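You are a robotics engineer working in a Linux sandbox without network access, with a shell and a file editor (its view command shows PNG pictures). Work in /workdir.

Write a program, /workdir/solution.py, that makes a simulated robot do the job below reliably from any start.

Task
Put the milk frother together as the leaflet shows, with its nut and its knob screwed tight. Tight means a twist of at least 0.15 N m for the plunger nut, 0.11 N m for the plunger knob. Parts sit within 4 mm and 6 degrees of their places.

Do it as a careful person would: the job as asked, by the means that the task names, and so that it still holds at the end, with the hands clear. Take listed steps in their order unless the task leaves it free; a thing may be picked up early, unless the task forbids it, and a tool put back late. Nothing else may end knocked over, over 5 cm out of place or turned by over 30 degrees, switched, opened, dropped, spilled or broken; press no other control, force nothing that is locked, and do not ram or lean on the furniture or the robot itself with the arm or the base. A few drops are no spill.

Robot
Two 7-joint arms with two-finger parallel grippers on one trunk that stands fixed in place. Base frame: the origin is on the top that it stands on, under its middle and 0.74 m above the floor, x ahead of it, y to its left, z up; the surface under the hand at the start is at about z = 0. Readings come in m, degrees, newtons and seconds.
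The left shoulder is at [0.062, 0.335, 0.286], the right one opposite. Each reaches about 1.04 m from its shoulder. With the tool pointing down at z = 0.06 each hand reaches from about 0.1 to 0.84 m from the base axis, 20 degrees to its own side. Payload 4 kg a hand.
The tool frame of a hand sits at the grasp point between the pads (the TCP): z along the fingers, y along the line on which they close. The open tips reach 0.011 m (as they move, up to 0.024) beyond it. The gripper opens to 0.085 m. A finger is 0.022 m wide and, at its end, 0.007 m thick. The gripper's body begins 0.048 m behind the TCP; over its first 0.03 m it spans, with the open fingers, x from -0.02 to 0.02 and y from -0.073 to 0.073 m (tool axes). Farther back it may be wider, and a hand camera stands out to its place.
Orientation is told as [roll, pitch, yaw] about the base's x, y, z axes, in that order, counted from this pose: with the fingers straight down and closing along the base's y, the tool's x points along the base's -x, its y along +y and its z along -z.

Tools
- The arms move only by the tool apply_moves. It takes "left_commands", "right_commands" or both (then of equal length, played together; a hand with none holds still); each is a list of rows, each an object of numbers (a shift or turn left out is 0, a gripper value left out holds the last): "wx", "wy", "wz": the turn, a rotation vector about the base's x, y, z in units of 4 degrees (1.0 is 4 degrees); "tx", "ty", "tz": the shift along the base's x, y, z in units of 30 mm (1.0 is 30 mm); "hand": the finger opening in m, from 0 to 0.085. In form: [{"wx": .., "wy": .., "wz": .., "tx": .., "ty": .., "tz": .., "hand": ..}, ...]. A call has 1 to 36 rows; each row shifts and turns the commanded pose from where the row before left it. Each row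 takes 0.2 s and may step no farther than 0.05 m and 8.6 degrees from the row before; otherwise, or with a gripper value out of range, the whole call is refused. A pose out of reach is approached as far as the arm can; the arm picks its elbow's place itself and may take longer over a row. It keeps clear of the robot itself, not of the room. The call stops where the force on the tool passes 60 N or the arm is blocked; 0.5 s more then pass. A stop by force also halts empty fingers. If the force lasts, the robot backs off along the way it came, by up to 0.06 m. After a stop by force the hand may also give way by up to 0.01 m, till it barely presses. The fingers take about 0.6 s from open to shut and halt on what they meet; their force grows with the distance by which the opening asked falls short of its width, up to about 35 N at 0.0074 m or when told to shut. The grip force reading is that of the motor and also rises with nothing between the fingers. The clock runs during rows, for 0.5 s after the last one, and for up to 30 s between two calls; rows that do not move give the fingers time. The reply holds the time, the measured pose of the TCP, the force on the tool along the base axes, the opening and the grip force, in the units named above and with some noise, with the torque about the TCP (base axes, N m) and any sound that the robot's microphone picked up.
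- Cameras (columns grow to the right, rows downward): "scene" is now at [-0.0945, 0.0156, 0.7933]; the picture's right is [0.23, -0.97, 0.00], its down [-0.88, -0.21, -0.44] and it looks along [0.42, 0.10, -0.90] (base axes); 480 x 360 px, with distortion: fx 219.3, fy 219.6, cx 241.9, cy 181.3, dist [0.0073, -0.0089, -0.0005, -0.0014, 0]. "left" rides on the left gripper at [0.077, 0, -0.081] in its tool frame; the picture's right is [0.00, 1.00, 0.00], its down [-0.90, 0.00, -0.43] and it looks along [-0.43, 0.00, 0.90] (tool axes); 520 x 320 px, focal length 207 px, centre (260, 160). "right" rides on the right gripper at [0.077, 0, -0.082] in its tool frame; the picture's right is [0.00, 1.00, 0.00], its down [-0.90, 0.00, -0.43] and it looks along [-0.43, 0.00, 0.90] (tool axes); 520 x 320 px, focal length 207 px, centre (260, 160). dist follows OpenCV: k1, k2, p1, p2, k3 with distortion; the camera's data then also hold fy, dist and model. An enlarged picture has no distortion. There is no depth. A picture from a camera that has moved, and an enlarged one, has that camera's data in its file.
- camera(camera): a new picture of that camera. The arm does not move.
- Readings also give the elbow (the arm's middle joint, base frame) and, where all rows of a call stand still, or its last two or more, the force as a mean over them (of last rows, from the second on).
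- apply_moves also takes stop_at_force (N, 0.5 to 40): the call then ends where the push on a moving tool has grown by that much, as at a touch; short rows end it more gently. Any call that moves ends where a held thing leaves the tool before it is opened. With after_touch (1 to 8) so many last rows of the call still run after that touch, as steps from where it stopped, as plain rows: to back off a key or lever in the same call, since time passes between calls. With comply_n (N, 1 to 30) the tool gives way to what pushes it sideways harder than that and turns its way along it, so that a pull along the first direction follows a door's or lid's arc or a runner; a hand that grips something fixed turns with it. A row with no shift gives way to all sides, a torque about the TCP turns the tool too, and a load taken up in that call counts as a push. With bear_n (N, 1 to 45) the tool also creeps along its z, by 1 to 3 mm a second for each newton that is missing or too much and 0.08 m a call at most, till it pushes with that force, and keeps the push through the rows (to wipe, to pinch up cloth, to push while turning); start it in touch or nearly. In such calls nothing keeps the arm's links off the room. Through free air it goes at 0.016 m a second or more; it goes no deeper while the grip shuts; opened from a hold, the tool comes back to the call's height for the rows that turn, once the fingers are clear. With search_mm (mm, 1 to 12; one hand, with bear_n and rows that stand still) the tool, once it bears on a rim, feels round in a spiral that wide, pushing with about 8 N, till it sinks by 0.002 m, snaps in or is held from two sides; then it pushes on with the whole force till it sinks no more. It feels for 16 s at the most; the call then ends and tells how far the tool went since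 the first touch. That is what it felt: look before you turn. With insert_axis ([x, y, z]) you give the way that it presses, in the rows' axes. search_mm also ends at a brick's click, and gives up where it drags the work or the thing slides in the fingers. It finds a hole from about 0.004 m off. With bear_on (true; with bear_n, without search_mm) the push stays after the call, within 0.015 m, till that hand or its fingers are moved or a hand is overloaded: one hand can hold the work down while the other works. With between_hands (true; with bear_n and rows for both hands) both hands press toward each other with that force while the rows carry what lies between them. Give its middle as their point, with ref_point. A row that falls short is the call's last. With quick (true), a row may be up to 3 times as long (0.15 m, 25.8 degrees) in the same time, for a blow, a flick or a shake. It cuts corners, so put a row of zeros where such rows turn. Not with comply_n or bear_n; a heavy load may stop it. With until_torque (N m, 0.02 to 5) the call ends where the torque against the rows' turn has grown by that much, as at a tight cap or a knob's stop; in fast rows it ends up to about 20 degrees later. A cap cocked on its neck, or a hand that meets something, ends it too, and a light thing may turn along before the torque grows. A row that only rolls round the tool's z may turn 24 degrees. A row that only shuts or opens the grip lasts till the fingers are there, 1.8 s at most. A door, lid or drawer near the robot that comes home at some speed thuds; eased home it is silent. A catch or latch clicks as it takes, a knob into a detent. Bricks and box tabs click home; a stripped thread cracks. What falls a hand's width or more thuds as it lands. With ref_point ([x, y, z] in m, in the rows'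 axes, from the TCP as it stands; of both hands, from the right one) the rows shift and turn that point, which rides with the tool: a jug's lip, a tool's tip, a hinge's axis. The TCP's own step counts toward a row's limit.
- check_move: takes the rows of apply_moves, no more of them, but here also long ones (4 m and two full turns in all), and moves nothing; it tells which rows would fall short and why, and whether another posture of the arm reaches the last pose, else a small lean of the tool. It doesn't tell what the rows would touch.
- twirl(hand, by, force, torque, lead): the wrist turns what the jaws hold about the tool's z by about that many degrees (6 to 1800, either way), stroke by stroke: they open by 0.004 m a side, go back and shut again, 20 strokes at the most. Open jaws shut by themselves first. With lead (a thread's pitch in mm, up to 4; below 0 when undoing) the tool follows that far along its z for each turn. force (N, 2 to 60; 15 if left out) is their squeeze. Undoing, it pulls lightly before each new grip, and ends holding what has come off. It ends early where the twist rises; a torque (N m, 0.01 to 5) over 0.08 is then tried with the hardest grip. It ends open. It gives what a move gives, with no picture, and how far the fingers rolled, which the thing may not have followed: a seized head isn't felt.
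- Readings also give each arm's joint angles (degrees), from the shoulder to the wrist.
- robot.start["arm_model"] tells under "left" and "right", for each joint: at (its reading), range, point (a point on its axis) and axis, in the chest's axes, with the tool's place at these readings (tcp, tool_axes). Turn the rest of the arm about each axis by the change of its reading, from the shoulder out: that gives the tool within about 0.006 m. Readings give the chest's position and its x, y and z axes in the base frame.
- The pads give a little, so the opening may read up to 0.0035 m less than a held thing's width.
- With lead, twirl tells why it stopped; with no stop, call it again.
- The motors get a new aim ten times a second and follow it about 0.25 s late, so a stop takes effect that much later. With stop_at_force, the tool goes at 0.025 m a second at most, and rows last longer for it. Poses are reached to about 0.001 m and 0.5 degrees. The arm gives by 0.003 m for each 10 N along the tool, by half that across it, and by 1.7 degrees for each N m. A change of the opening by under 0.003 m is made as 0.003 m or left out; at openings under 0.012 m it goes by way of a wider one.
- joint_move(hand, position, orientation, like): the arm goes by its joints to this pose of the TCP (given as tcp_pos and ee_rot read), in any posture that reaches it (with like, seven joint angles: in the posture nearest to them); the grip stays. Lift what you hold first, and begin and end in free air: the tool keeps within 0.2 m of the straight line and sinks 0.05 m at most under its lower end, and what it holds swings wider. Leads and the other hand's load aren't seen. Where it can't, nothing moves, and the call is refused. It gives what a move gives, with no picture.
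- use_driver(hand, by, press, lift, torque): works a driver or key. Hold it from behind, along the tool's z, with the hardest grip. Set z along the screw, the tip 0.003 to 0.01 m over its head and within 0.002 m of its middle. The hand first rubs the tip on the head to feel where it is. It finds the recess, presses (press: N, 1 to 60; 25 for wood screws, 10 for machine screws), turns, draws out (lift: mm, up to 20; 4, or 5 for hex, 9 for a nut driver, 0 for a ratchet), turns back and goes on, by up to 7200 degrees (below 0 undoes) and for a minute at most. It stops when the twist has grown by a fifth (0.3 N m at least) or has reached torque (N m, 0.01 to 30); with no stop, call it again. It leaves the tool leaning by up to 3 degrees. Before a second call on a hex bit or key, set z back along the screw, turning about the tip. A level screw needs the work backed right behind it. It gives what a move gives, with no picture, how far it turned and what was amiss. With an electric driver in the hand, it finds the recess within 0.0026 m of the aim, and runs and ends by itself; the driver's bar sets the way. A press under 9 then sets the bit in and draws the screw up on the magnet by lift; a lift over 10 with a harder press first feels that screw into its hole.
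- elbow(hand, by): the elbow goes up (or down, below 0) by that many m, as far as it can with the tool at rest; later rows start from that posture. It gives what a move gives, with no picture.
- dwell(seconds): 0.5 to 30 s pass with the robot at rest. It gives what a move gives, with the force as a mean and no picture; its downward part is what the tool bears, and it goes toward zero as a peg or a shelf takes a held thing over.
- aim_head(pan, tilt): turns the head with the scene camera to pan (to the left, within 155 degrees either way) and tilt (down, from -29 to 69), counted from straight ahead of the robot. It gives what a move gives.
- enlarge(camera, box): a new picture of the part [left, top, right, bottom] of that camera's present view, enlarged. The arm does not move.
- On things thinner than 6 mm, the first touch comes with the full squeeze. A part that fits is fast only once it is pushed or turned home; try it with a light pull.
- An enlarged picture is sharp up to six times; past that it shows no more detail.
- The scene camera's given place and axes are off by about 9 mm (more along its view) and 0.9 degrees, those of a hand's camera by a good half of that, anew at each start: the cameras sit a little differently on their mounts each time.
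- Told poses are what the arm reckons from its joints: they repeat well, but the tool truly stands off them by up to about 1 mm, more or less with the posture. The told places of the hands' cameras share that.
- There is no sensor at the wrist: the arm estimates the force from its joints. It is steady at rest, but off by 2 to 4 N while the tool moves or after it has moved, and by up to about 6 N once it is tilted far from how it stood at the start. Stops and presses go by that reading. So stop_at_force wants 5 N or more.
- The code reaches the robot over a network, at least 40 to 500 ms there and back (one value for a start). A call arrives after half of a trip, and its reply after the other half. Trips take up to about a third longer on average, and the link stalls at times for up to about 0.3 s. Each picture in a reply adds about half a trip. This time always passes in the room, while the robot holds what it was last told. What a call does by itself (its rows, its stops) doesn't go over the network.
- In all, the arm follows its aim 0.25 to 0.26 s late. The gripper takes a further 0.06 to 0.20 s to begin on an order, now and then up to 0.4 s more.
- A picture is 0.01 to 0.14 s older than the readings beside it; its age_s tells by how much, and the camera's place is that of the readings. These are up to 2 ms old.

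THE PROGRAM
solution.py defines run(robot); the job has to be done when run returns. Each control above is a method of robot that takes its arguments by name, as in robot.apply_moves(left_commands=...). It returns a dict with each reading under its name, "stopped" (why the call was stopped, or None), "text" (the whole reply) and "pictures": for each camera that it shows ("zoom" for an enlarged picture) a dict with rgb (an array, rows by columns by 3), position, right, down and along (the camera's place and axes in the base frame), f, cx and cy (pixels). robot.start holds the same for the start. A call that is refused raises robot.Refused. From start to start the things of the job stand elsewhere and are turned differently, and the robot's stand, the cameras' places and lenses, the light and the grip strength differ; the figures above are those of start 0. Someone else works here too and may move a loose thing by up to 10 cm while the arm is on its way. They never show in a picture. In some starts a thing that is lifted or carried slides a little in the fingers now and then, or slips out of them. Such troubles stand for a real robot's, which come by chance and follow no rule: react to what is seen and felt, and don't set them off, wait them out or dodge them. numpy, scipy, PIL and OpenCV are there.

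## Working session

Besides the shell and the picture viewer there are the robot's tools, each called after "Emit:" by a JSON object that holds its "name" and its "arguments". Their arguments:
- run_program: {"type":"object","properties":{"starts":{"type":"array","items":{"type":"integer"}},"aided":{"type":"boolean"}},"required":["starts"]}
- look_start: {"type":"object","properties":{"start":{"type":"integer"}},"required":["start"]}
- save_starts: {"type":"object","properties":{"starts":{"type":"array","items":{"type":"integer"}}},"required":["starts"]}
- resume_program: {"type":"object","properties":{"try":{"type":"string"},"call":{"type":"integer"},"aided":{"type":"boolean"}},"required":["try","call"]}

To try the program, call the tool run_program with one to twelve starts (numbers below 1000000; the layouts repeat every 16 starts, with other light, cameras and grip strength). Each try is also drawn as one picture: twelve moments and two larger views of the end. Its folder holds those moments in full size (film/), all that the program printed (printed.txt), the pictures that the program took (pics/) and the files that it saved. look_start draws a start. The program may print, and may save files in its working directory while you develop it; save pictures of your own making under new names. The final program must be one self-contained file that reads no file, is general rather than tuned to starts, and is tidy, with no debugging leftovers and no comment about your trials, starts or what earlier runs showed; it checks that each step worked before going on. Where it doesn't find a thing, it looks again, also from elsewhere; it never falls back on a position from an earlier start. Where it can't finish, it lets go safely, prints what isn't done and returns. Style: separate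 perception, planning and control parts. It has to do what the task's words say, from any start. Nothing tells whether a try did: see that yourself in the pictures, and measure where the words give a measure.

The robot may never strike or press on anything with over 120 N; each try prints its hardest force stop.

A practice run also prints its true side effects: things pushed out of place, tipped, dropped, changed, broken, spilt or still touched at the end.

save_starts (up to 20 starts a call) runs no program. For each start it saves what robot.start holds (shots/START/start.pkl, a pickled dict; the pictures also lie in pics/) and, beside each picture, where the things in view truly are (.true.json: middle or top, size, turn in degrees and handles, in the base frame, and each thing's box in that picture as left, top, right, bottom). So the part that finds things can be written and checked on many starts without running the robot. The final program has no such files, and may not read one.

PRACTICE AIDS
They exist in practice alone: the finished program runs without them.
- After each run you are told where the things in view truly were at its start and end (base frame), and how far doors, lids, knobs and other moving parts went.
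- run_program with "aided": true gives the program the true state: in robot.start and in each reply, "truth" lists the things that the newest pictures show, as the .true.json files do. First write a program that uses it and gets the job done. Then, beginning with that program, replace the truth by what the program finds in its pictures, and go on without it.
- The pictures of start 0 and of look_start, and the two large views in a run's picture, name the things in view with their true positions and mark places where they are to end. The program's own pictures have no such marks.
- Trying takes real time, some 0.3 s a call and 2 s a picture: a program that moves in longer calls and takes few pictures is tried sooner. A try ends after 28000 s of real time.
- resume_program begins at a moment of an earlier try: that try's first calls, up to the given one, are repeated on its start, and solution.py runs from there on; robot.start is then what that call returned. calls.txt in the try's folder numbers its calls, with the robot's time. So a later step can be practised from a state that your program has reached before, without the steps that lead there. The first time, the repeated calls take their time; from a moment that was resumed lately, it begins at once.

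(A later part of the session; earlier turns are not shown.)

Emit:
{"name": "run_program", "arguments": {"starts": [4,3], "aided": true}}

```text
start 4: the program ran to its end; ended at 261 s after 141 calls; force stops 0; side effects: none; picture: runs/027_start4/film.png
truly, at the start (base frame, m): frother jug middle [0.329, 0.135, 0.063], turned -135.0 degrees; plunger middle [0.419, 0.179, 0.085], turned -135.0 degrees; coarse sieve middle [0.483, 0.243, 0.016], turned -135.0 degrees; fine sieve middle [0.437, 0.322, 0.016], turned 56.0 degrees; sieve spacer middle [0.365, 0.294, 0.016], turned 131.0 degrees; frother lid middle [0.275, 0.032, 0.024], turned -101.0 degrees; plunger nut middle [0.24, -0.062, 0.017], turned -123.0 degrees; plunger knob middle [0.137, -0.082, 0.013], turned 140.0 degrees; frother leaflet middle [0.514, -0.048, 0.133], turned -141.0 degrees; green board middle [0.315, 0.148, 0.005], turned -135.0 degrees
truly, at the end (base frame, m): frother jug middle [0.329, 0.135, 0.063], turned -135.0 degrees; plunger middle [0.316, 0.147, 0.089], turned -120.0 degrees; coarse sieve middle [0.315, 0.147, 0.024], turned 165.0 degrees; fine sieve middle [0.315, 0.147, 0.046], turned -8.0 degrees; sieve spacer middle [0.315, 0.147, 0.035], turned 50.0 degrees; frother lid middle [0.275, 0.032, 0.024], turned -101.0 degrees; plunger nut middle [0.24, -0.062, 0.017], turned -123.0 degrees; plunger knob middle [0.137, -0.082, 0.013], turned 140.0 degrees; red tea towel middle [-0.21, -0.369, 0.027], its own corners [[-0.274, -0.315, 0.002], [-0.324, -0.415, 0.001], [-0.272, -0.345, 0.053], [-0.072, -0.32, 0.001]], 19% lying open; green board middle [0.315, 0.148, 0.005], turned -135.0 degrees; orange t-shirt middle [-0.381, -0.205,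 0.031], its own corners (two of the hem, then the upper outer ends) [[-0.441, -0.155, 0.001], [-0.382, -0.199, 0.001], [-0.416, -0.312, 0.001], [-0.366, -0.113, 0.001]], the middle of its top edge [-0.338, -0.282, 0.005], 20% lying open; purple t-shirt middle [-0.076, -0.523, 0.027], its own corners (two of the hem, then the upper outer ends) [[-0.11, -0.513, 0.005], [-0.093, -0.536, 0.001], [-0.096, -0.63, 0.001], [-0.024, -0.44, 0.002]], the middle of its top edge [-0.035, -0.547, 0.003], 22% lying open; frother leaflet middle [0.514, -0.048, 0.133], turned -141.0 degrees
in g
    r = f(self, *a, **k)
  File "solution.py", line 1470, in approach
    arm = self.lookout.visit(origin(place), TRAVEL_HEIGHT)
  File "solution.py", line 1853, in g
    r = f(self, *a, **k)
  File "solution.py", line 1286, in visit
    self.glance(arm.camera, point, 0.35)
    ~~~~~~~~~~~^^^^^^^^^^^^^^^^^^^^^^^^^
  File "solution.py", line 1889, in _traced_glance
    _glance(self, *a)
    ~~~~~~~^^^^^^^^^^
  File "solution.py", line 1853, in g
    r = f(self, *a, **k)
  File "solution.py", line 1249, in glance
    view = camera.look(point, span)
  File "solution.py", line 1040, in look
    reply = self.link.call('enlarge', camera=self.name, box=np.r_[middle - half, middle + half].tolist())
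  File "solution.py", line 1831, in _traced_call
    _log('      * truth', t['name'], t['centre'], t['yaw'], t['size'])
                                                  ~^^^^^^^
KeyError: 'yaw'

calls 141 time 260.6 cpu 35

start 3: the program ran to its end; ended at 826 s after 434 calls; force stops 0; side effects: none; picture: runs/027_start3/film.png
truly, at the start (base frame, m): frother jug middle [0.308, 0.12, 0.063], turned 43.0 degrees; plunger middle [0.406, 0.19, 0.085], turned -132.0 degrees; coarse sieve middle [0.465, 0.257, 0.016], turned -132.0 degrees; fine sieve middle [0.165, 0.107, 0.016], turned -105.0 degrees; sieve spacer middle [0.341, 0.215, 0.016], turned -146.0 degrees; frother lid middle [0.176, -0.063, 0.02], turned 15.0 degrees; plunger nut middle [0.225, 0.171, 0.017], turned -79.0 degrees; plunger knob middle [0.248, 0.051, 0.023], turned 113.0 degrees; frother leaflet middle [0.509, 0.004, 0.133], turned -131.0 degrees; green board middle [0.304, 0.153, 0.005], turned -132.0 degrees
truly, at the end (base frame, m): frother jug middle [0.308, 0.12, 0.063], turned 42.0 degrees; plunger middle [0.32, 0.107, 0.089], turned 132.0 degrees; coarse sieve middle [0.32, 0.106, 0.023], turned 115.0 degrees; sieve spacer middle [0.32, 0.106, 0.034], turned 114.0 degrees; frother lid middle [0.321, 0.106, 0.121], turned 47.0 degrees; plunger knob middle [0.224, -0.02, 0.023], turned 103.0 degrees; green board middle [0.304, 0.153, 0.005], turned -132.0 degrees; frother leaflet middle [0.518, -0.003, 0.133], turned -132.0 degrees
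Trying to put the knob on the rod: the right arm did not get there
Trying to put the knob on the rod: the right arm did not get there
Trying to put the knob on the rod: the right arm did not get there
Trying to put the knob on the rod: the right arm did not get there
Not done: put the knob on the rod; screw the knob tight
calls 434 time 825.9 cpu 83
```

```bash
cd /workdir && ls runs/027_start3 | head -20; cut -c1-230 runs/027_start3/trace.txt | sed -n 1,150p
```

```text
calls.txt
film
film.png
fits0.jpg
fits1.jpg
fits2.jpg
fits3.jpg
pics
printed.txt
solution.py
trace.txt
   0    0.0 > attempt find the parts .
   0    0.0   > find_parts
   1    1.2             * truth frother jug [0.308, 0.12, 0.063] 43.0 [0.078, 0.116, 0.105]
   1    1.2             * truth plunger [0.406, 0.19, 0.085] -132.0 [0.066, 0.066, 0.15]
   1    1.2             * truth coarse sieve [0.465, 0.257, 0.016] -132.0 [0.068, 0.068, 0.011]
   1    1.2             * truth fine sieve [0.165, 0.107, 0.016] -105.0 [0.068, 0.068, 0.011]
   1    1.2             * truth sieve spacer [0.341, 0.215, 0.016] -146.0 [0.018, 0.018, 0.011]
   1    1.2             * truth frother lid [0.176, -0.063, 0.02] 15.0 [0.082, 0.082, 0.027]
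   1    1.2             * truth plunger nut [0.225, 0.171, 0.017] -79.0 [0.026, 0.026, 0.014]
   1    1.2             * truth plunger knob [0.248, 0.051, 0.023] 113.0 [0.03, 0.03, 0.026]
   1    1.2             * truth frother leaflet [0.509, 0.004, 0.133] -131.0 [0.42, 0.193, 0.265]
   1    1.2             * truth green board [0.304, 0.153, 0.005] -132.0 [0.46, 0.21, 0.01]
   1    1.2     . go left [393.5 480.4 380. ] tilt 179.9 -> None | at [393.  480.7 380. ] tilt 179.9 open 0.0853 grip 0.1 F [-2.8 -0.6 -2.7] q [  14.    8.   46.   87.   -6.   88. -148.]
   2    2.8     . go right [374.8  35.1 380. ] tilt 180.0 -> None | at [374.8  35.4 379.8] tilt 179.9 open 0.0853 grip 0.2 F [0.8 0.4 1.5] q [ 47.  24.  -3.  63.   1.  93. 130.]
   2    2.8     > survey
   3    2.8       > glance . [312.5 166.    0. ] 0.45
   4    2.8            leads {'jug': [(0.72, [333, 119]), (0.14, [155, -45])], 'plunger': [(0.42, [419, 203]), (0.05, [387, 209])], 'coarse sieve': [(1.0, [477, 271]), (0.11, [489, 247])], 'spacer': [(0.99, [353, 229])], 'fine sie
   4    2.8       > glance . [491.4 368.2   0. ] 0.45
   5    2.8            leads {'jug': [(0.72, [334, 119]), (0.36, [333, 119])], 'plunger': [(0.43, [418, 203]), (0.21, [419, 203])], 'coarse sieve': [(1.0, [478, 271]), (0.5, [477, 271])], 'spacer': [(1.0, [354, 229]), (0.5, [353, 
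   5    2.8       > glance . [133.6 -36.2   0. ] 0.45
   6    2.8            leads {'jug': [(0.72, [334, 119]), (0.36, [333, 119])], 'plunger': [(0.43, [418, 203]), (0.21, [419, 203])], 'coarse sieve': [(1.0, [478, 271]), (0.5, [477, 271])], 'spacer': [(0.92, [353, 229]), (0.5, [354,
   6    2.8     > calibrate left
   6    2.8       < rest right array(1156, 4) -> Plan(right 2 [ 30.  -6.   0.  99.   0.  87. 150.]) cpu 0.3
   6    2.8       start make room Plan(right 2 [ 30.  -6.   0.  99.   0.  87. 150.])
   7    8.6       . swing right [ 293.8 -195.   380. ] tilt 180.0 -> None | at [ 293.9 -195.1  380. ] tilt 179.9 open 0.0853 grip 0.0 F [2.1 1.7 0.7] q [ 30.  -6.   1.  99.   0.  87. 150.]
   7    8.6       start look at the jug Plan(left 9 [ 36.   1.   0. 107.  -0.  72.   9.])
   8   17.2       . swing left [305.2 147.3 300. ] tilt 180.0 -> None | at [305.3 146.7 300.4] tilt 180.0 open 0.0853 grip 0.1 F [-0.4  1.8 -0.5] q [ 38.   1.   1. 107.  -0.  72.   8.]
   9   18.0       . grip left 0.085 -> None | at [305.4 146.8 300.4] tilt 179.9 open 0.0853 grip 0.1 F [-0.4  1.8 -0.5] q [ 38.   1.   1. 107.  -0.  72.   8.]
   9   18.0       > glance . [333.5 119.   60. ] 0.3
  10   18.0            leads {'jug': [(0.7, [319, 103]), (0.36, [334, 119])], 'plunger': [(0.55, [407, 187]), (0.22, [418, 203])], 'coarse sieve': [(0.94, [467, 253]), (0.5, [478, 271])], 'spacer': [(0.99, [341, 213]), (0.46, [353
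  11   19.5       . go left [291.2 131.3 300. ] tilt 180.0 -> None | at [290.5 132.3 299.3] tilt 180.0 open 0.0853 grip 0.0 F [-1.   2.2  0.1] q [ 40.   1.  -1. 107.   0.  72.   5.]
  13   21.3       . go left [261.5 118.5 215. ] tilt 180.0 -> None | at [261.4 117.9 214.8] tilt 180.0 open 0.0853 grip 0.0 F [-1.6  1.7 -0.4] q [ 43.   5.  -3. 120.   0.  55. -32.]
  15   23.8       . go left [246.6 137.4 215. ] tilt 180.0 -> None | at [247.1 137.7 214.9] tilt 179.8 open 0.0853 grip 0.0 F [-1.2  1.  -0.5] q [ 44.   2.  -2. 124.   0.  55. -81.]
  17   26.2       . go left [385.7  57.  215. ] tilt 180.0 -> None | at [386.1  56.8 214.6] tilt 180.0 open 0.0853 grip 0.0 F [-2.2  0.9 -1.7] q [  45.   21.    7.   98.   -3.   61. -122.]
  19   28.4       . go left [342.4  70.2 270. ] tilt 180.0 -> None | at [342.6  71.  270.4] tilt 179.8 open 0.0853 grip 0.2 F [-0.3 -0.6 -1.5] q [  54.   12.   14.  100.   -3.   68. -164.]
  20   28.4         rim [320.2 105.6 115. ] share 0.78 mount [-2.5  2.1 -0.9] truth centre [0.308, 0.12, 0.063] yaw 43.0
  20   28.4     > calibrate right
  20   28.4       < rest left array(1156, 4) -> Plan(left 4 [ -15.    6.    0.   86.   -0.   87. -105.]) cpu 0.4
  20   28.4       start make room Plan(left 4 [ -15.    6.    0.   86.   -0.   87. -105.])
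  21   33.0       . swing left [407.7 423.2 380. ] tilt 180.0 -> None | at [407.4 423.7 380. ] tilt 179.7 open 0.0853 grip 0.0 F [-1.1 -0.2 -0.5] q [ -12.    6.    4.   87.   -1.   87. -104.]
  21   33.0       start look at the jug Plan(right 9 [59. 22.  0. 80.  0. 78.  1.])
  22   41.3       . swing right [300.2  71.  300. ] tilt 180.0 -> None | at [299.6  71.3 299.7] tilt 179.8 open 0.0853 grip 0.0 F [ 1.1 -1.1  2.1] q [59. 22.  0. 80. -0. 78.  1.]
  23   42.1       . grip right 0.085 -> None | at [299.7  71.2 299.9] tilt 179.9 open 0.0853 grip 0.1 F [ 1.  -1.1  2.1] q [59. 22.  0. 80. -0. 78.  1.]
  23   42.1       > glance . [320.2 105.6  60. ] 0.3
  24   42.1            leads {'jug': [(0.59, [314, 106]), (0.5, [320, 106])], 'plunger': [(0.28, [407, 187]), (0.22, [418, 203])], 'coarse sieve': [(0.94, [467, 253]), (0.5, [478, 271])], 'spacer': [(0.84, [332, 216]), (0.5, [341,
  25   43.5       . go right [300.2  71.  300. ] tilt 180.0 -> None | at [301.   71.1 299.8] tilt 179.9 open 0.0853 grip 0.1 F [ 0.7 -0.7  1.1] q [59. 22.  0. 80. -0. 78.  1.]
  27   45.3       . go right [320.2  45.6 215. ] tilt 180.0 -> None | at [319.4  44.9 214.9] tilt 179.8 open 0.0853 grip 0.0 F [0.3 0.4 2.2] q [51. 25. -6. 92.  3. 63. 32.]
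  29   47.8       . go right [305.8  26.3 215. ] tilt 180.0 -> None | at [306.7  26.8 215.2] tilt 179.9 open 0.0853 grip 0.1 F [2.5 1.1 1.3] q [ 42.  23. -19.  96.   8.  62.  77.]
  31   50.2       . go right [347.4 181.5 215. ] tilt 180.0 -> None | at [347.  181.  214.6] tilt 179.6 open 0.0853 grip 0.0 F [ 0.4 -0.8  1.7] q [ 48.  45. -29.  60.  20.  79. 117.]
  33   52.4       . go right [345.9 136.3 270. ] tilt 180.0 -> None | at [346.3 136.1 270.9] tilt 179.6 open 0.0853 grip 0.0 F [ 2.4 -0.6 -0.4] q [ 39.  40. -40.  65.  25.  83. 155.]
  34   52.4         rim [320.2 107.2 115. ] share 0.69 mount [ 4.8 -2.2  2.2] truth centre [0.308, 0.12, 0.063] yaw 43.0
  34   52.4 < attempt -> True cpu 5.3
  34   52.4 > attempt put the plunger into the jug .
  34   52.4   > into_jug plunger
  34   52.4     > pick plunger
  34   52.4       > approach plunger (left, right)
  34   52.4         < rest right array(578, 4) -> Plan(right 2 [ 30.   8.   0.  99.   0.  73. 150.]) cpu 0.2
  34   52.4         start make room Plan(right 2 [ 30.   8.   0.  99.   0.  73. 150.])
  35   56.8         . swing right [ 371.8 -150.   300. ] tilt 180.0 -> None | at [ 371.8 -150.   300. ] tilt 179.7 open 0.0853 grip 0.0 F [1.  0.7 0. ] q [ 28.   8.  -2.  99.   0.  73. 150.]
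  35   56.8         start reach the plunger Plan(left 2 [  22.   10.    0.   95.   -0.   75. -127.])
  36   59.2         . swing left [407.5 187.  310. ] tilt 180.0 -> None | at [407.2 187.2 309.5] tilt 179.7 open 0.0853 grip 0.1 F [-0.7  0.9  0.1] q [  22.   10.    0.   95.    0.   75. -127.]
  37   60.4         . grip left 0.026 -> None | at [407.3 187.2 309.8] tilt 179.8 open 0.0255 grip 0.1 F [-0.6  1.   0.1] q [  22.   10.   -0.   95.    0.   75. -127.]
  37   60.4         > glance . [407.5 187.   10. ] 0.3
  38   60.4              leads {'jug': [(0.67, [319, 103]), (0.5, [320, 107])], 'plunger': [(0.57, [405, 189]), (0.14, [407, 187])], 'coarse sieve': [(1.0, [465, 257]), (0.47, [467, 253])], 'spacer': [(0.99, [339, 215]), (0.42, [3
  39   62.2         . go left [407.5 187.  241. ] tilt 180.0 -> None | at [407.6 187.2 241.1] tilt 179.8 open 0.0255 grip 0.1 F [-0.4  1.4 -0.7] q [  22.   13.    0.  104.   -0.   63. -127.]
  39   62.2         > inspect left plunger
  40   62.2             lying plunger [405.5 189.2  10. ] tilt 0.0 score 0.73 truth centre [0.406, 0.19, 0.085] yaw -132.0
  40   62.2         < inspect -> True cpu 0.1
  40   62.2       < approach -> (left, Plan(left 1 [  22.    9.    0.   96.   -0.   75. -127.])) cpu 3.3
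  40   62.2       > take left plunger [405.5 189.2  10. ] tilt 0.0 array(3, 4, 4)
  43   67.6         . go left [405.5 189.2 171. ] tilt 180.0 -> None | at [405.9 188.9 171.4] tilt 179.9 open 0.0255 grip 0.0 F [-1.5  1.   0.6] q [  22.   19.    0.  112.    0.   50. -127.]
  44   69.6         . touch left 0.003 -> False | at [405.1 190.  155.4] tilt 179.7 open 0.0255 grip 0.1 F [-2.2  1.1  0.2] q [  22.   20.    0.  114.   -1.   46. -126.]
  45   70.8         . grip left 0 -> None | at [405.  190.  155.1] tilt 179.7 open 0.0055 grip 20.3 F [-2.2  1.1  0.5] q [  22.   20.    0.  114.   -1.   46. -126.]
  46   73.8                 * truth plunger [0.406, 0.19, 0.24] -131.0 [0.066, 0.066, 0.15]
  46   73.8         . go left [405.5 189.2 310. ] tilt 180.0 -> None | at [405.2 189.7 309.9] tilt 179.9 open 0.0055 grip 20.2 F [-1.6  1.  -2.2] q [  23.    9.    1.   96.   -0.   75. -127.]
  46   73.8         > check_grasp
  46   73.8           > see_grasp left plunger [ -0.1   0.5 145.1] tilt 179.7
  47   73.8               held plunger [405.3 189.9 166.3] tilt 0.5 in tool [ -0.1  -0.1 143.6] tilt 179.7 moved [-0.6 -0.1  1.5] score 0.61 truth centre [0.405, 0.19, 0.24] yaw -131.0
  47   73.8           < see_grasp -> [ -0.1  -0.1 143.6] tilt 179.7 cpu 0.3
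  47   73.8     < pick -> left cpu 3.6
  47   73.8     > carry_to_jug
  47   73.8       start fit the plunger Plan(left 2 [  53.   -3.    0.  108.   -0.   75. -113.])
  48   76.3               * truth plunger [0.227, 0.104, 0.245] -174.0 [0.066, 0.066, 0.15]
  48   76.3       . swing left [226.8 104.8 315.4] tilt 179.7 -> None | at [226.6 104.4 315.2] tilt 179.7 open 0.0055 grip 20.4 F [-0.8  1.6 -1.4] q [  51.   -3.   -2.  108.   -0.   75. -112.]
  48   76.3       > see_jug left
  49   76.3           rim [320.5 106.  115. ] share 0.73 mount [-0.  0. -0.] truth centre [0.308, 0.12, 0.063] yaw 43.0
  49   76.3       < see_jug -> True cpu 0.1
  49   76.3     < carry_to_jug -> [226.6 104.4 315.2] tilt 179.7 cpu 0.2
  49   76.3     > tool_for [320.5 106.   14. ]
  49   76.3       > check_grasp
  49   76.3         > see_grasp left plunger [ -0.1  -0.1 143.6] tilt 179.7
  50   76.3             held plunger [226.9 104.  171.1] tilt 0.2 in tool [  0.3   0.9 144.1] tilt 179.7 moved [ 1.1 -0.2 -0.5] score 0.64 truth centre [0.227, 0.104, 0.245] yaw -174.0
  50   76.3         < see_grasp -> [  0.3   0.9 144.1] tilt 179.7 cpu 0.4
  50   76.3     < tool_for -> [320.1 106.8 158.1] tilt 179.7 cpu 0.4
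  51   79.3             * truth plunger [0.32, 0.107, 0.198] -174.0 [0.066, 0.066, 0.15]
  53   81.3     . go left [320.1 106.8 268.1] tilt 179.7 -> None | at [320.1 106.3 268. ] tilt 179.5 open 0.0055 grip 20.8 F [-1.4  1.7 -1.4] q [ 44.   7.   4. 106.  -1.  66. -99.]
  54   86.3             * truth plunger [0.32, 0.106, 0.094] -174.0 [0.066, 0.066, 0.15]
  54   86.3     . touch left 0.005 -> False | at [320.3 105.9 164.6] tilt 179.8 open 0.0055 grip 19.6 F [-1.3  1.1 -0.4] q [ 43.  16.   4. 118.  -1.  47. -99.]
  55   88.3             * truth plunger [0.32, 0.107, 0.089] -174.0 [0.066, 0.066, 0.15]
  55   88.3          ! stopped: stopped in row 7 (left hand): the force on the tool changed by as much as was asked; the commanded pose now lies on the row's line, as far along as the tool got | z 0.1593 F [-1.4, 0.9, 0.3] []
  55   88.3     . touch left [320.1 106.8 152.1] tilt 179.7 -> True | at [320.1 107.4 159.3] tilt 179.6 open 0.0055 grip 20.2 F [-1.4  0.9  0.3] q [ 43.  16.   3. 118.  -2.  45. -98.]
  55   88.3     > release
  56   89.3       . grip left 0.0175 -> None | at [320.5 106.6 159.3] tilt 179.6 open 0.0180 grip 0.0 F [-1.5  1.6  0.2] q [ 43.  16.   3. 118.  -2.  45. -98.]
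  57   91.3     . go left [268.8  96.4 274.3] tilt 179.7 -> None | at [268.2  96.5 274.2] tilt 179.6 open 0.0180 grip 0.1 F [-1.7  1.6  0.3] q [  48.    3.    0.  110.   -0.   67. -107.]
  57   91.3     > see_rod_in_jug left
  57   91.3       > see_rod left [320.5 106.   14. ]
  58   91.3           standing rod end [320.8 105.4  14. ] moved [ 0.3 -0.6  0. ] score 0.73 truth centre [0.321, 0.107, 0.089] yaw -174.0
  58   91.3       < see_rod -> [320.8 105.4  14. ] cpu 0.1
  58   91.3     < see_rod_in_jug -> [320.8 105.4  14. ] cpu 0.1
  58   91.3 < attempt -> True cpu 4.3
  58   91.3 > attempt put the coarse sieve on the rod .
  58   91.3   > onto_rod coarse sieve
  58   91.3     > pick coarse sieve
  58   91.3       > approach coarse sieve (left, right)
  58   91.3         start reach the coarse sieve Plan(left 2 [ 11.  18.   0.  97.  -0.  64. -71.])
  59   95.6         . swing left [467.5 253.  240. ] tilt 180.0 -> None | at [467.9 253.5 239.3] tilt 179.9 open 0.0180 grip 0.0 F [-2.9  0.6 -0.3] q [ 12.  18.   2.  97.  -1.  64. -70.]
  60   96.6         . grip left 0.04 -> None | at [467.9 253.4 240.5] tilt 179.9 open 0.0400 grip 0.0 F [-2.  -1.2  0.7] q [ 12.  18.   2.  97.  -1.  65. -70.]
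  60   96.6         > glance . [467.5 253.   10. ] 0.3
  61   96.6              leads {'jug': [(1.0, [320, 106])], 'coarse sieve': [(0.98, [463, 257]), (0.5, [465, 257])], 'spacer': [(0.98, [337, 213]), (0.49, [339, 215])], 'fine sieve': [(0.94, [154, 106]), (0.48, [165, 103])], 'nut'
  62   98.6         . go left [467.5 253.  124. ] tilt 180.0 -> None | at [466.4 252.3 123.4] tilt 179.9 open 0.0400 grip 0.1 F [-2.7  2.   1.4] q [ 11.  28.   0. 108.  -0.  44. -70.]
  62   98.6         > inspect left coarse sieve
  63   98.6             lying coarse sieve [465.  256.4  10. ] tilt 0.0 score 0.65 truth centre [0.465, 0.257, 0.016] yaw -132.0
  63   98.6         < inspect -> True cpu 0.4
  63   98.6       < approach -> (left, Plan(left 1 [ 10.  18.   0.  98.  -0.  64. -85.])) cpu 3.4
  63   98.6       > take left coarse sieve [465.  256.4  10. ] tilt 0.0 array(3, 4, 4)
  65  103.5         . go left [465.  256.4  54. ] tilt 180.0 -> None | at [464.9 256.3  54.2] tilt 179.9 open 0.0400 grip 0.2 F [-0.8  1.3 -1.3] q [ 13.  35.   4. 112.  -4.  32. -81.]
  66  105.5         . touch left 0.003 -> False | at [464.6 256.7  39.3] tilt 179.6 open 0.0400 grip 0.1 F [-1.4  0.4 -0.4] q [ 12.  37.   4. 113.  -5.  30. -80.]
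  67  106.7                 * truth coarse sieve [0.465, 0.257, 0.016] -126.0 [0.068, 0.068, 0.011]
  67  106.7         . grip left 0 -> None | at [464.6 256.7  39.3] tilt 179.6 open 0.0188 grip 22.2 F [-1.4  0.4 -0.4] q [ 12.  37.   4. 113.  -5.  30. -80.]
  68  110.2                 * truth coarse sieve [0.466, 0.257, 0.216] -126.0 [0.068, 0.068, 0.011]
  68  110.2         . go left [465.  256.4 240. ] tilt 180.0 -> None | at [465.3 255.6 239.9] tilt 179.9 open 0.0188 grip 21.2 F [-2.   0.7 -1.5] q [ 16.  18.   7.  98.  -2.  64. -83.]
  68  110.2         > check_grasp
  68  110.2           > see_grasp left coarse sieve [-0.   0.5 29.3] tilt 179.6
  69  110.2               held coarse sieve [466.  255.3 210.5] tilt 0.5 in tool [-0.2  0.7 29.4] tilt 179.6 moved [ 0.2 -0.2 -0.1] score 0.59 truth centre [0.466, 0.257, 0.216] yaw -126.0
  69  110.2           < see_grasp -> [-0.2  0.7 29.4] tilt 179.6 cpu 0.5
  69  110.2     < pick -> left cpu 4.0
  69  110.2     > start_on_rod
  69  110.2       > carry_to_jug
  69  110.2         start fit the coarse sieve Plan(left 2 [ 41.   0.   0. 113.  -0.  67. -56.])
  70  113.2                 * truth coarse sieve [0.277, 0.136, 0.25] 174.0 [0.068, 0.068, 0.011]
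  70  113.2         . swing left [277.2 136.2 274.2] tilt 179.6 -> None | at [276.5 135.8 274.6] tilt 179.7 open 0.0188 grip 21.4 F [-1.2  2.2 -0.8] q [ 37.   0.  -4. 112.  -0.  67. -56.]
  70  113.2         > see_jug left
  71  113.2             rim [320.5 105.6 115. ] share 0.79 mount [ 0.  0. -0.] truth centre [0.308, 0.12, 0.063] yaw 43.0
  71  113.2         < see_jug -> True cpu 0.1
  71  113.2       < carry_to_jug -> [276.5 135.8 274.6] tilt 179.7 cpu 0.2
  71  113.2       > see_rod_in_jug left
  71  113.2         > see_rod left [320.5 105.6  14. ]
  72  113.2             standing rod end [320.5 105.5  14. ] moved [-0.  -0.1 -0. ] score 0.75 truth centre [0.321, 0.107, 0.089] yaw -174.0
  72  113.2         < see_rod -> [320.5 105.5  14. ] cpu 0.1
  72  113.2       < see_rod_in_jug -> [320.5 105.5  14. ] cpu 0.1
```

View /workdir/runs/027_start3/film.png

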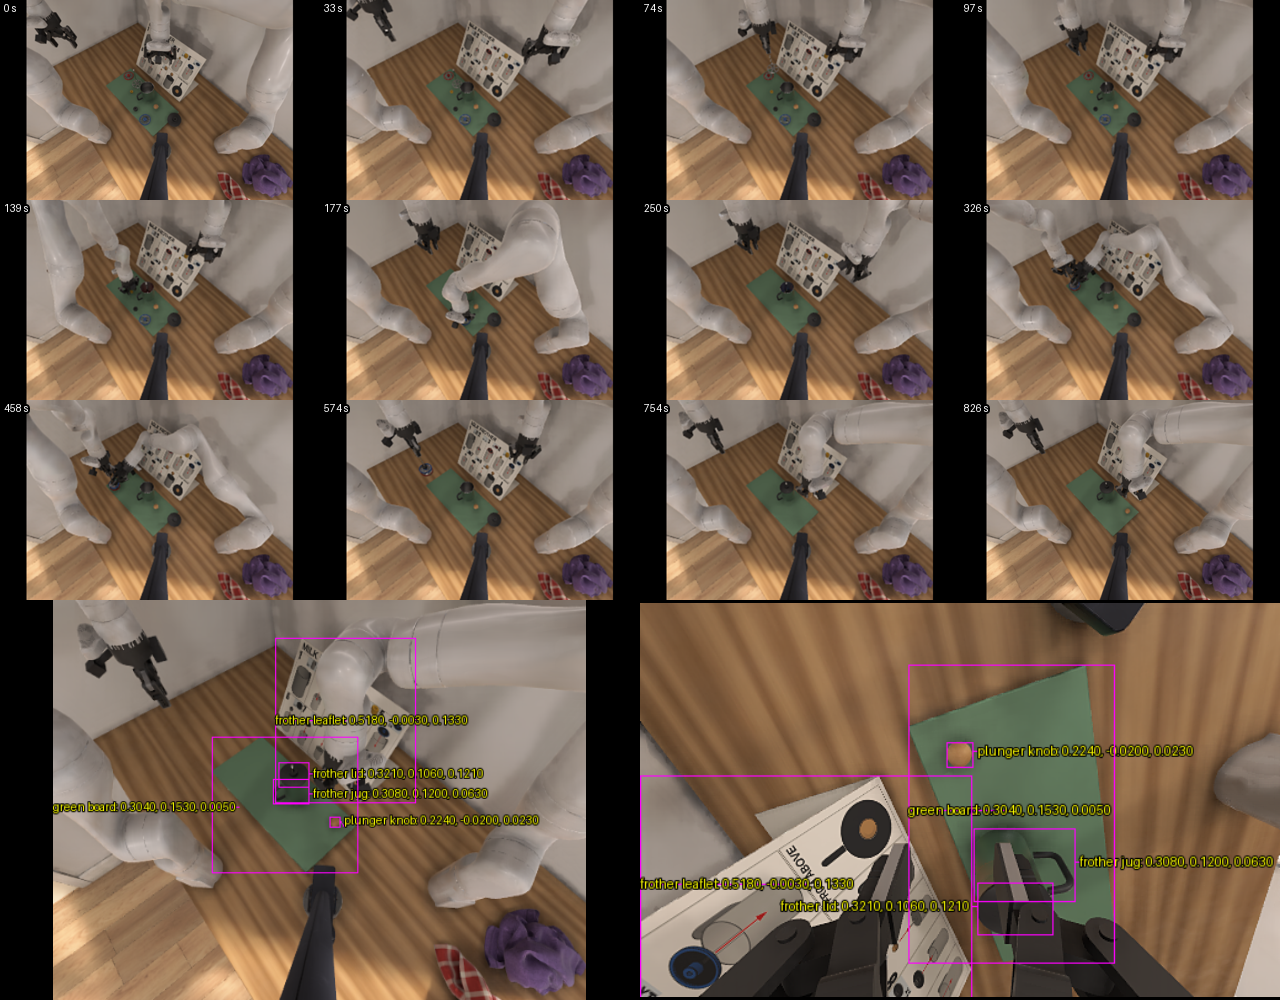

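```bash
cd /workdir && cat > dev/tr.sh <<'EOF'
#!/bin/bash
# dev/tr.sh RUN FROM TO [pattern]: compact view of a trace
awk -v a=${2:-0} -v b=${3:-99999} '$1>=a && $1<=b' runs/$1/trace.txt | grep -vE "leads|> (glance|check_grasp|see_grasp|see_rod|see_jug|see_from|tool_for|release|inspect|nut_gap|see_on)|< (see_rod|see_grasp|tool_for|see_jug|carry_to|pick|see_from|inspect)" | grep -E "${4:-.}" | sed -E 's/ +/ /g; s/\[ /[/g; s/ \]/]/g; s/-> None //; s/stopped in row ([0-9]+) .*as the tool got/row \1 force/; s/\.([],\ ])/\1/g' | cut -c1-${W:-190}
EOF
chmod +x dev/tr.sh; dev/tr.sh 027_start3 0 999 "truth frother leaflet|TROUBLE|attempt|stopped|start "
```

```text
 0 0.0 > attempt find the parts .
 1 1.2 * truth frother leaflet [0.509, 0.004, 0.133] -131.0 [0.42, 0.193, 0.265]
 6 2.8 start make room Plan(right 2 [30 -6 0 99 0 87 150])
 7 8.6 start look at the jug Plan(left 9 [36 1 0 107 -0 72 9])
 20 28.4 start make room Plan(left 4 [-15 6 0 86 -0 87 -105])
 21 33.0 start look at the jug Plan(right 9 [59 22 0 80 0 78 1])
 34 52.4 < attempt -> True cpu 5.3
 34 52.4 > attempt put the plunger into the jug .
 34 52.4 start make room Plan(right 2 [30 8 0 99 0 73 150])
 35 56.8 start reach the plunger Plan(left 2 [22 10 0 95 -0 75 -127])
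 47 73.8 start fit the plunger Plan(left 2 [53 -3 0 108 -0 75 -113])
 55 88.3 ! stopped: row 7 force | z 0.1593 F [-1.4, 0.9, 0.3] []
 58 91.3 < attempt -> True cpu 4.3
 58 91.3 > attempt put the coarse sieve on the rod .
 58 91.3 start reach the coarse sieve Plan(left 2 [11 18 0 97 -0 64 -71])
 69 110.2 start fit the coarse sieve Plan(left 2 [41 0 0 113 -0 67 -56])
 81 126.0 < attempt -> True cpu 5.2
 81 126.0 > attempt put the spacer on the rod .
 81 126.0 start reach the spacer Plan(left 5 [22 4 0 115 -0 60 -67])
 91 143.9 start fit the spacer Plan(left 1 [41 0 0 113 -0 67 -56])
 104 160.1 < attempt -> True cpu 6.5
 104 160.1 > attempt put the fine sieve on the rod .
 104 160.1 start make room Plan(left 2 [10 8 0 99 -0 73 -70])
 105 164.4 start reach the fine sieve Plan(right 3 [76 22 0 92 0 66 104])
 117 183.9 start fit the fine sieve Plan(right 1 [56 22 0 85 0 73 79])
 128 198.5 < attempt -> True cpu 6.0
 128 198.5 > attempt put the nut on the rod .
 128 198.5 start reach the nut Plan(right 6 [79 28 0 83 10 65 113])
 140 218.9 start fit the nut Plan(right 1 [62 22 0 85 10 71 100])
 148 228.4 ! stopped: row 5 force | z 0.1910 F [0.9, 0.9, 1.8] []
 159 242.8 < attempt -> True cpu 7.2
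 159 242.8 > attempt screw the nut tight .
 159 242.8 start make room Plan(right 2 [30 -4 0 112 0 72 90])
 160 249.6 start reach the rod Plan(left 2 [40 6 0 100 -0 74 -100])
 169 262.0 start put the plunger with its sieves down Plan(left 2 [0 1 0 105 0 74 -121])
 172 270.8 ! stopped: row 12 force | z 0.1561 F [-1.9, 0.5, 0.0] []
 174 273.4 start reach the nut Plan(right 14 [33 61 0 46 -57 87 -72])
 175 282.7 start reach the rod Plan(left 1 [-0 4 0 111 -0 65 -120])
 180 287.8 * truth frother leaflet [0.518, -0.003, 0.133] -132.0 [0.42, 0.193, 0.265]
 296 549.6 < attempt -> True cpu 10.9
 296 549.6 > attempt put the plunger back into the jug .
 296 549.6 start make room Plan(right 3 [30 8 0 99 0 73 -30])
 297 554.4 start reach the plunger with its sieves Plan(left 6 [0 1 0 105 -0 74 -135])
 309 573.6 start fit the plunger with its sieves Plan(left 2 [50 -5 0 110 -0 75 -95])
 316 588.2 ! stopped: row 8 force | z 0.1595 F [-1.7, 0.5, 0.5] []
 319 591.2 < attempt -> True cpu 4.2
 319 591.2 > attempt put the lid on .
 319 591.2 start reach the lid Plan(left 2 [75 18 0 98 -0 64 -120])
 330 610.6 start fit the lid Plan(left 2 [49 8 0 105 -0 68 -145])
 340 626.7 ! stopped: row 11 force | z 0.1473 F [-2.0, 1.4, 0.7] []
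 344 629.7 < attempt -> True cpu 5.0
 344 629.7 > attempt put the knob on the rod .
 344 629.7 start make room Plan(left 2 [10 6 0 86 -0 87 -130])
 345 634.9 start reach the knob Plan(right 10 [63 19 0 96 0 65 132])
 357 661.3 start make room Plan(left 1 [-15 8 0 99 -0 73 -105])
 358 665.0 start fit the knob Plan(right 1 [53 27 0 77 -0 76 127])
 363 672.9 TROUBLE the right arm did not get there
 363 672.9 TROUBLE the right arm did not get there
 363 672.9 TROUBLE the right arm did not get there
 363 672.9 TROUBLE the right arm did not get there
 363 672.9 start put the knob down Plan(right 7 [62 10 0 108 0 62 148])
 366 685.5 ! stopped: row 10 force | z 0.0381 F [0.7, 0.7, 1.5] []
 368 688.7 start reach the knob Plan(right 0 [62 10 0 108 0 61 148])
 380 707.7 start fit the knob Plan(right 2 [53 27 0 78 -0 76 127])
 385 717.4 TROUBLE the right arm did not get there
 385 717.4 TROUBLE the right arm did not get there
 385 717.4 TROUBLE the right arm did not get there
 385 717.4 TROUBLE the right arm did not get there
 385 717.4 start put the knob down Plan(right 7 [61 10 0 108 -0 61 149])
 388 730.4 ! stopped: row 12 force | z 0.0376 F [0.7, -0.3, 2.5] []
 390 733.6 start reach the knob Plan(right 0 [62 10 0 108 0 61 148])
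 402 754.0 start fit the knob Plan(right 2 [53 27 0 77 -0 76 127])
 407 763.6 TROUBLE the right arm did not get there
 407 763.6 TROUBLE the right arm did not get there
 407 763.6 TROUBLE the right arm did not get there
 407 763.6 TROUBLE the right arm did not get there
 407 763.6 start put the knob down Plan(right 7 [61 10 0 108 -0 62 149])
 410 776.2 ! stopped: row 10 force | z 0.0375 F [0.4, 0.1, 1.8] []
 412 779.8 start reach the knob Plan(right 0 [62 10 0 108 0 61 148])
 424 800.1 start fit the knob Plan(right 2 [53 27 0 77 0 76 127])
 429 809.5 TROUBLE the right arm did not get there
 429 809.5 TROUBLE the right arm did not get there
 429 809.5 TROUBLE the right arm did not get there
 429 809.5 TROUBLE the right arm did not get there
 429 809.5 start put the knob down Plan(right 7 [62 10 0 108 0 61 148])
 432 822.7 ! stopped: row 12 force | z 0.0373 F [0.6, 0.4, 2.7] []
 434 825.9 < attempt -> False cpu 28.0
```

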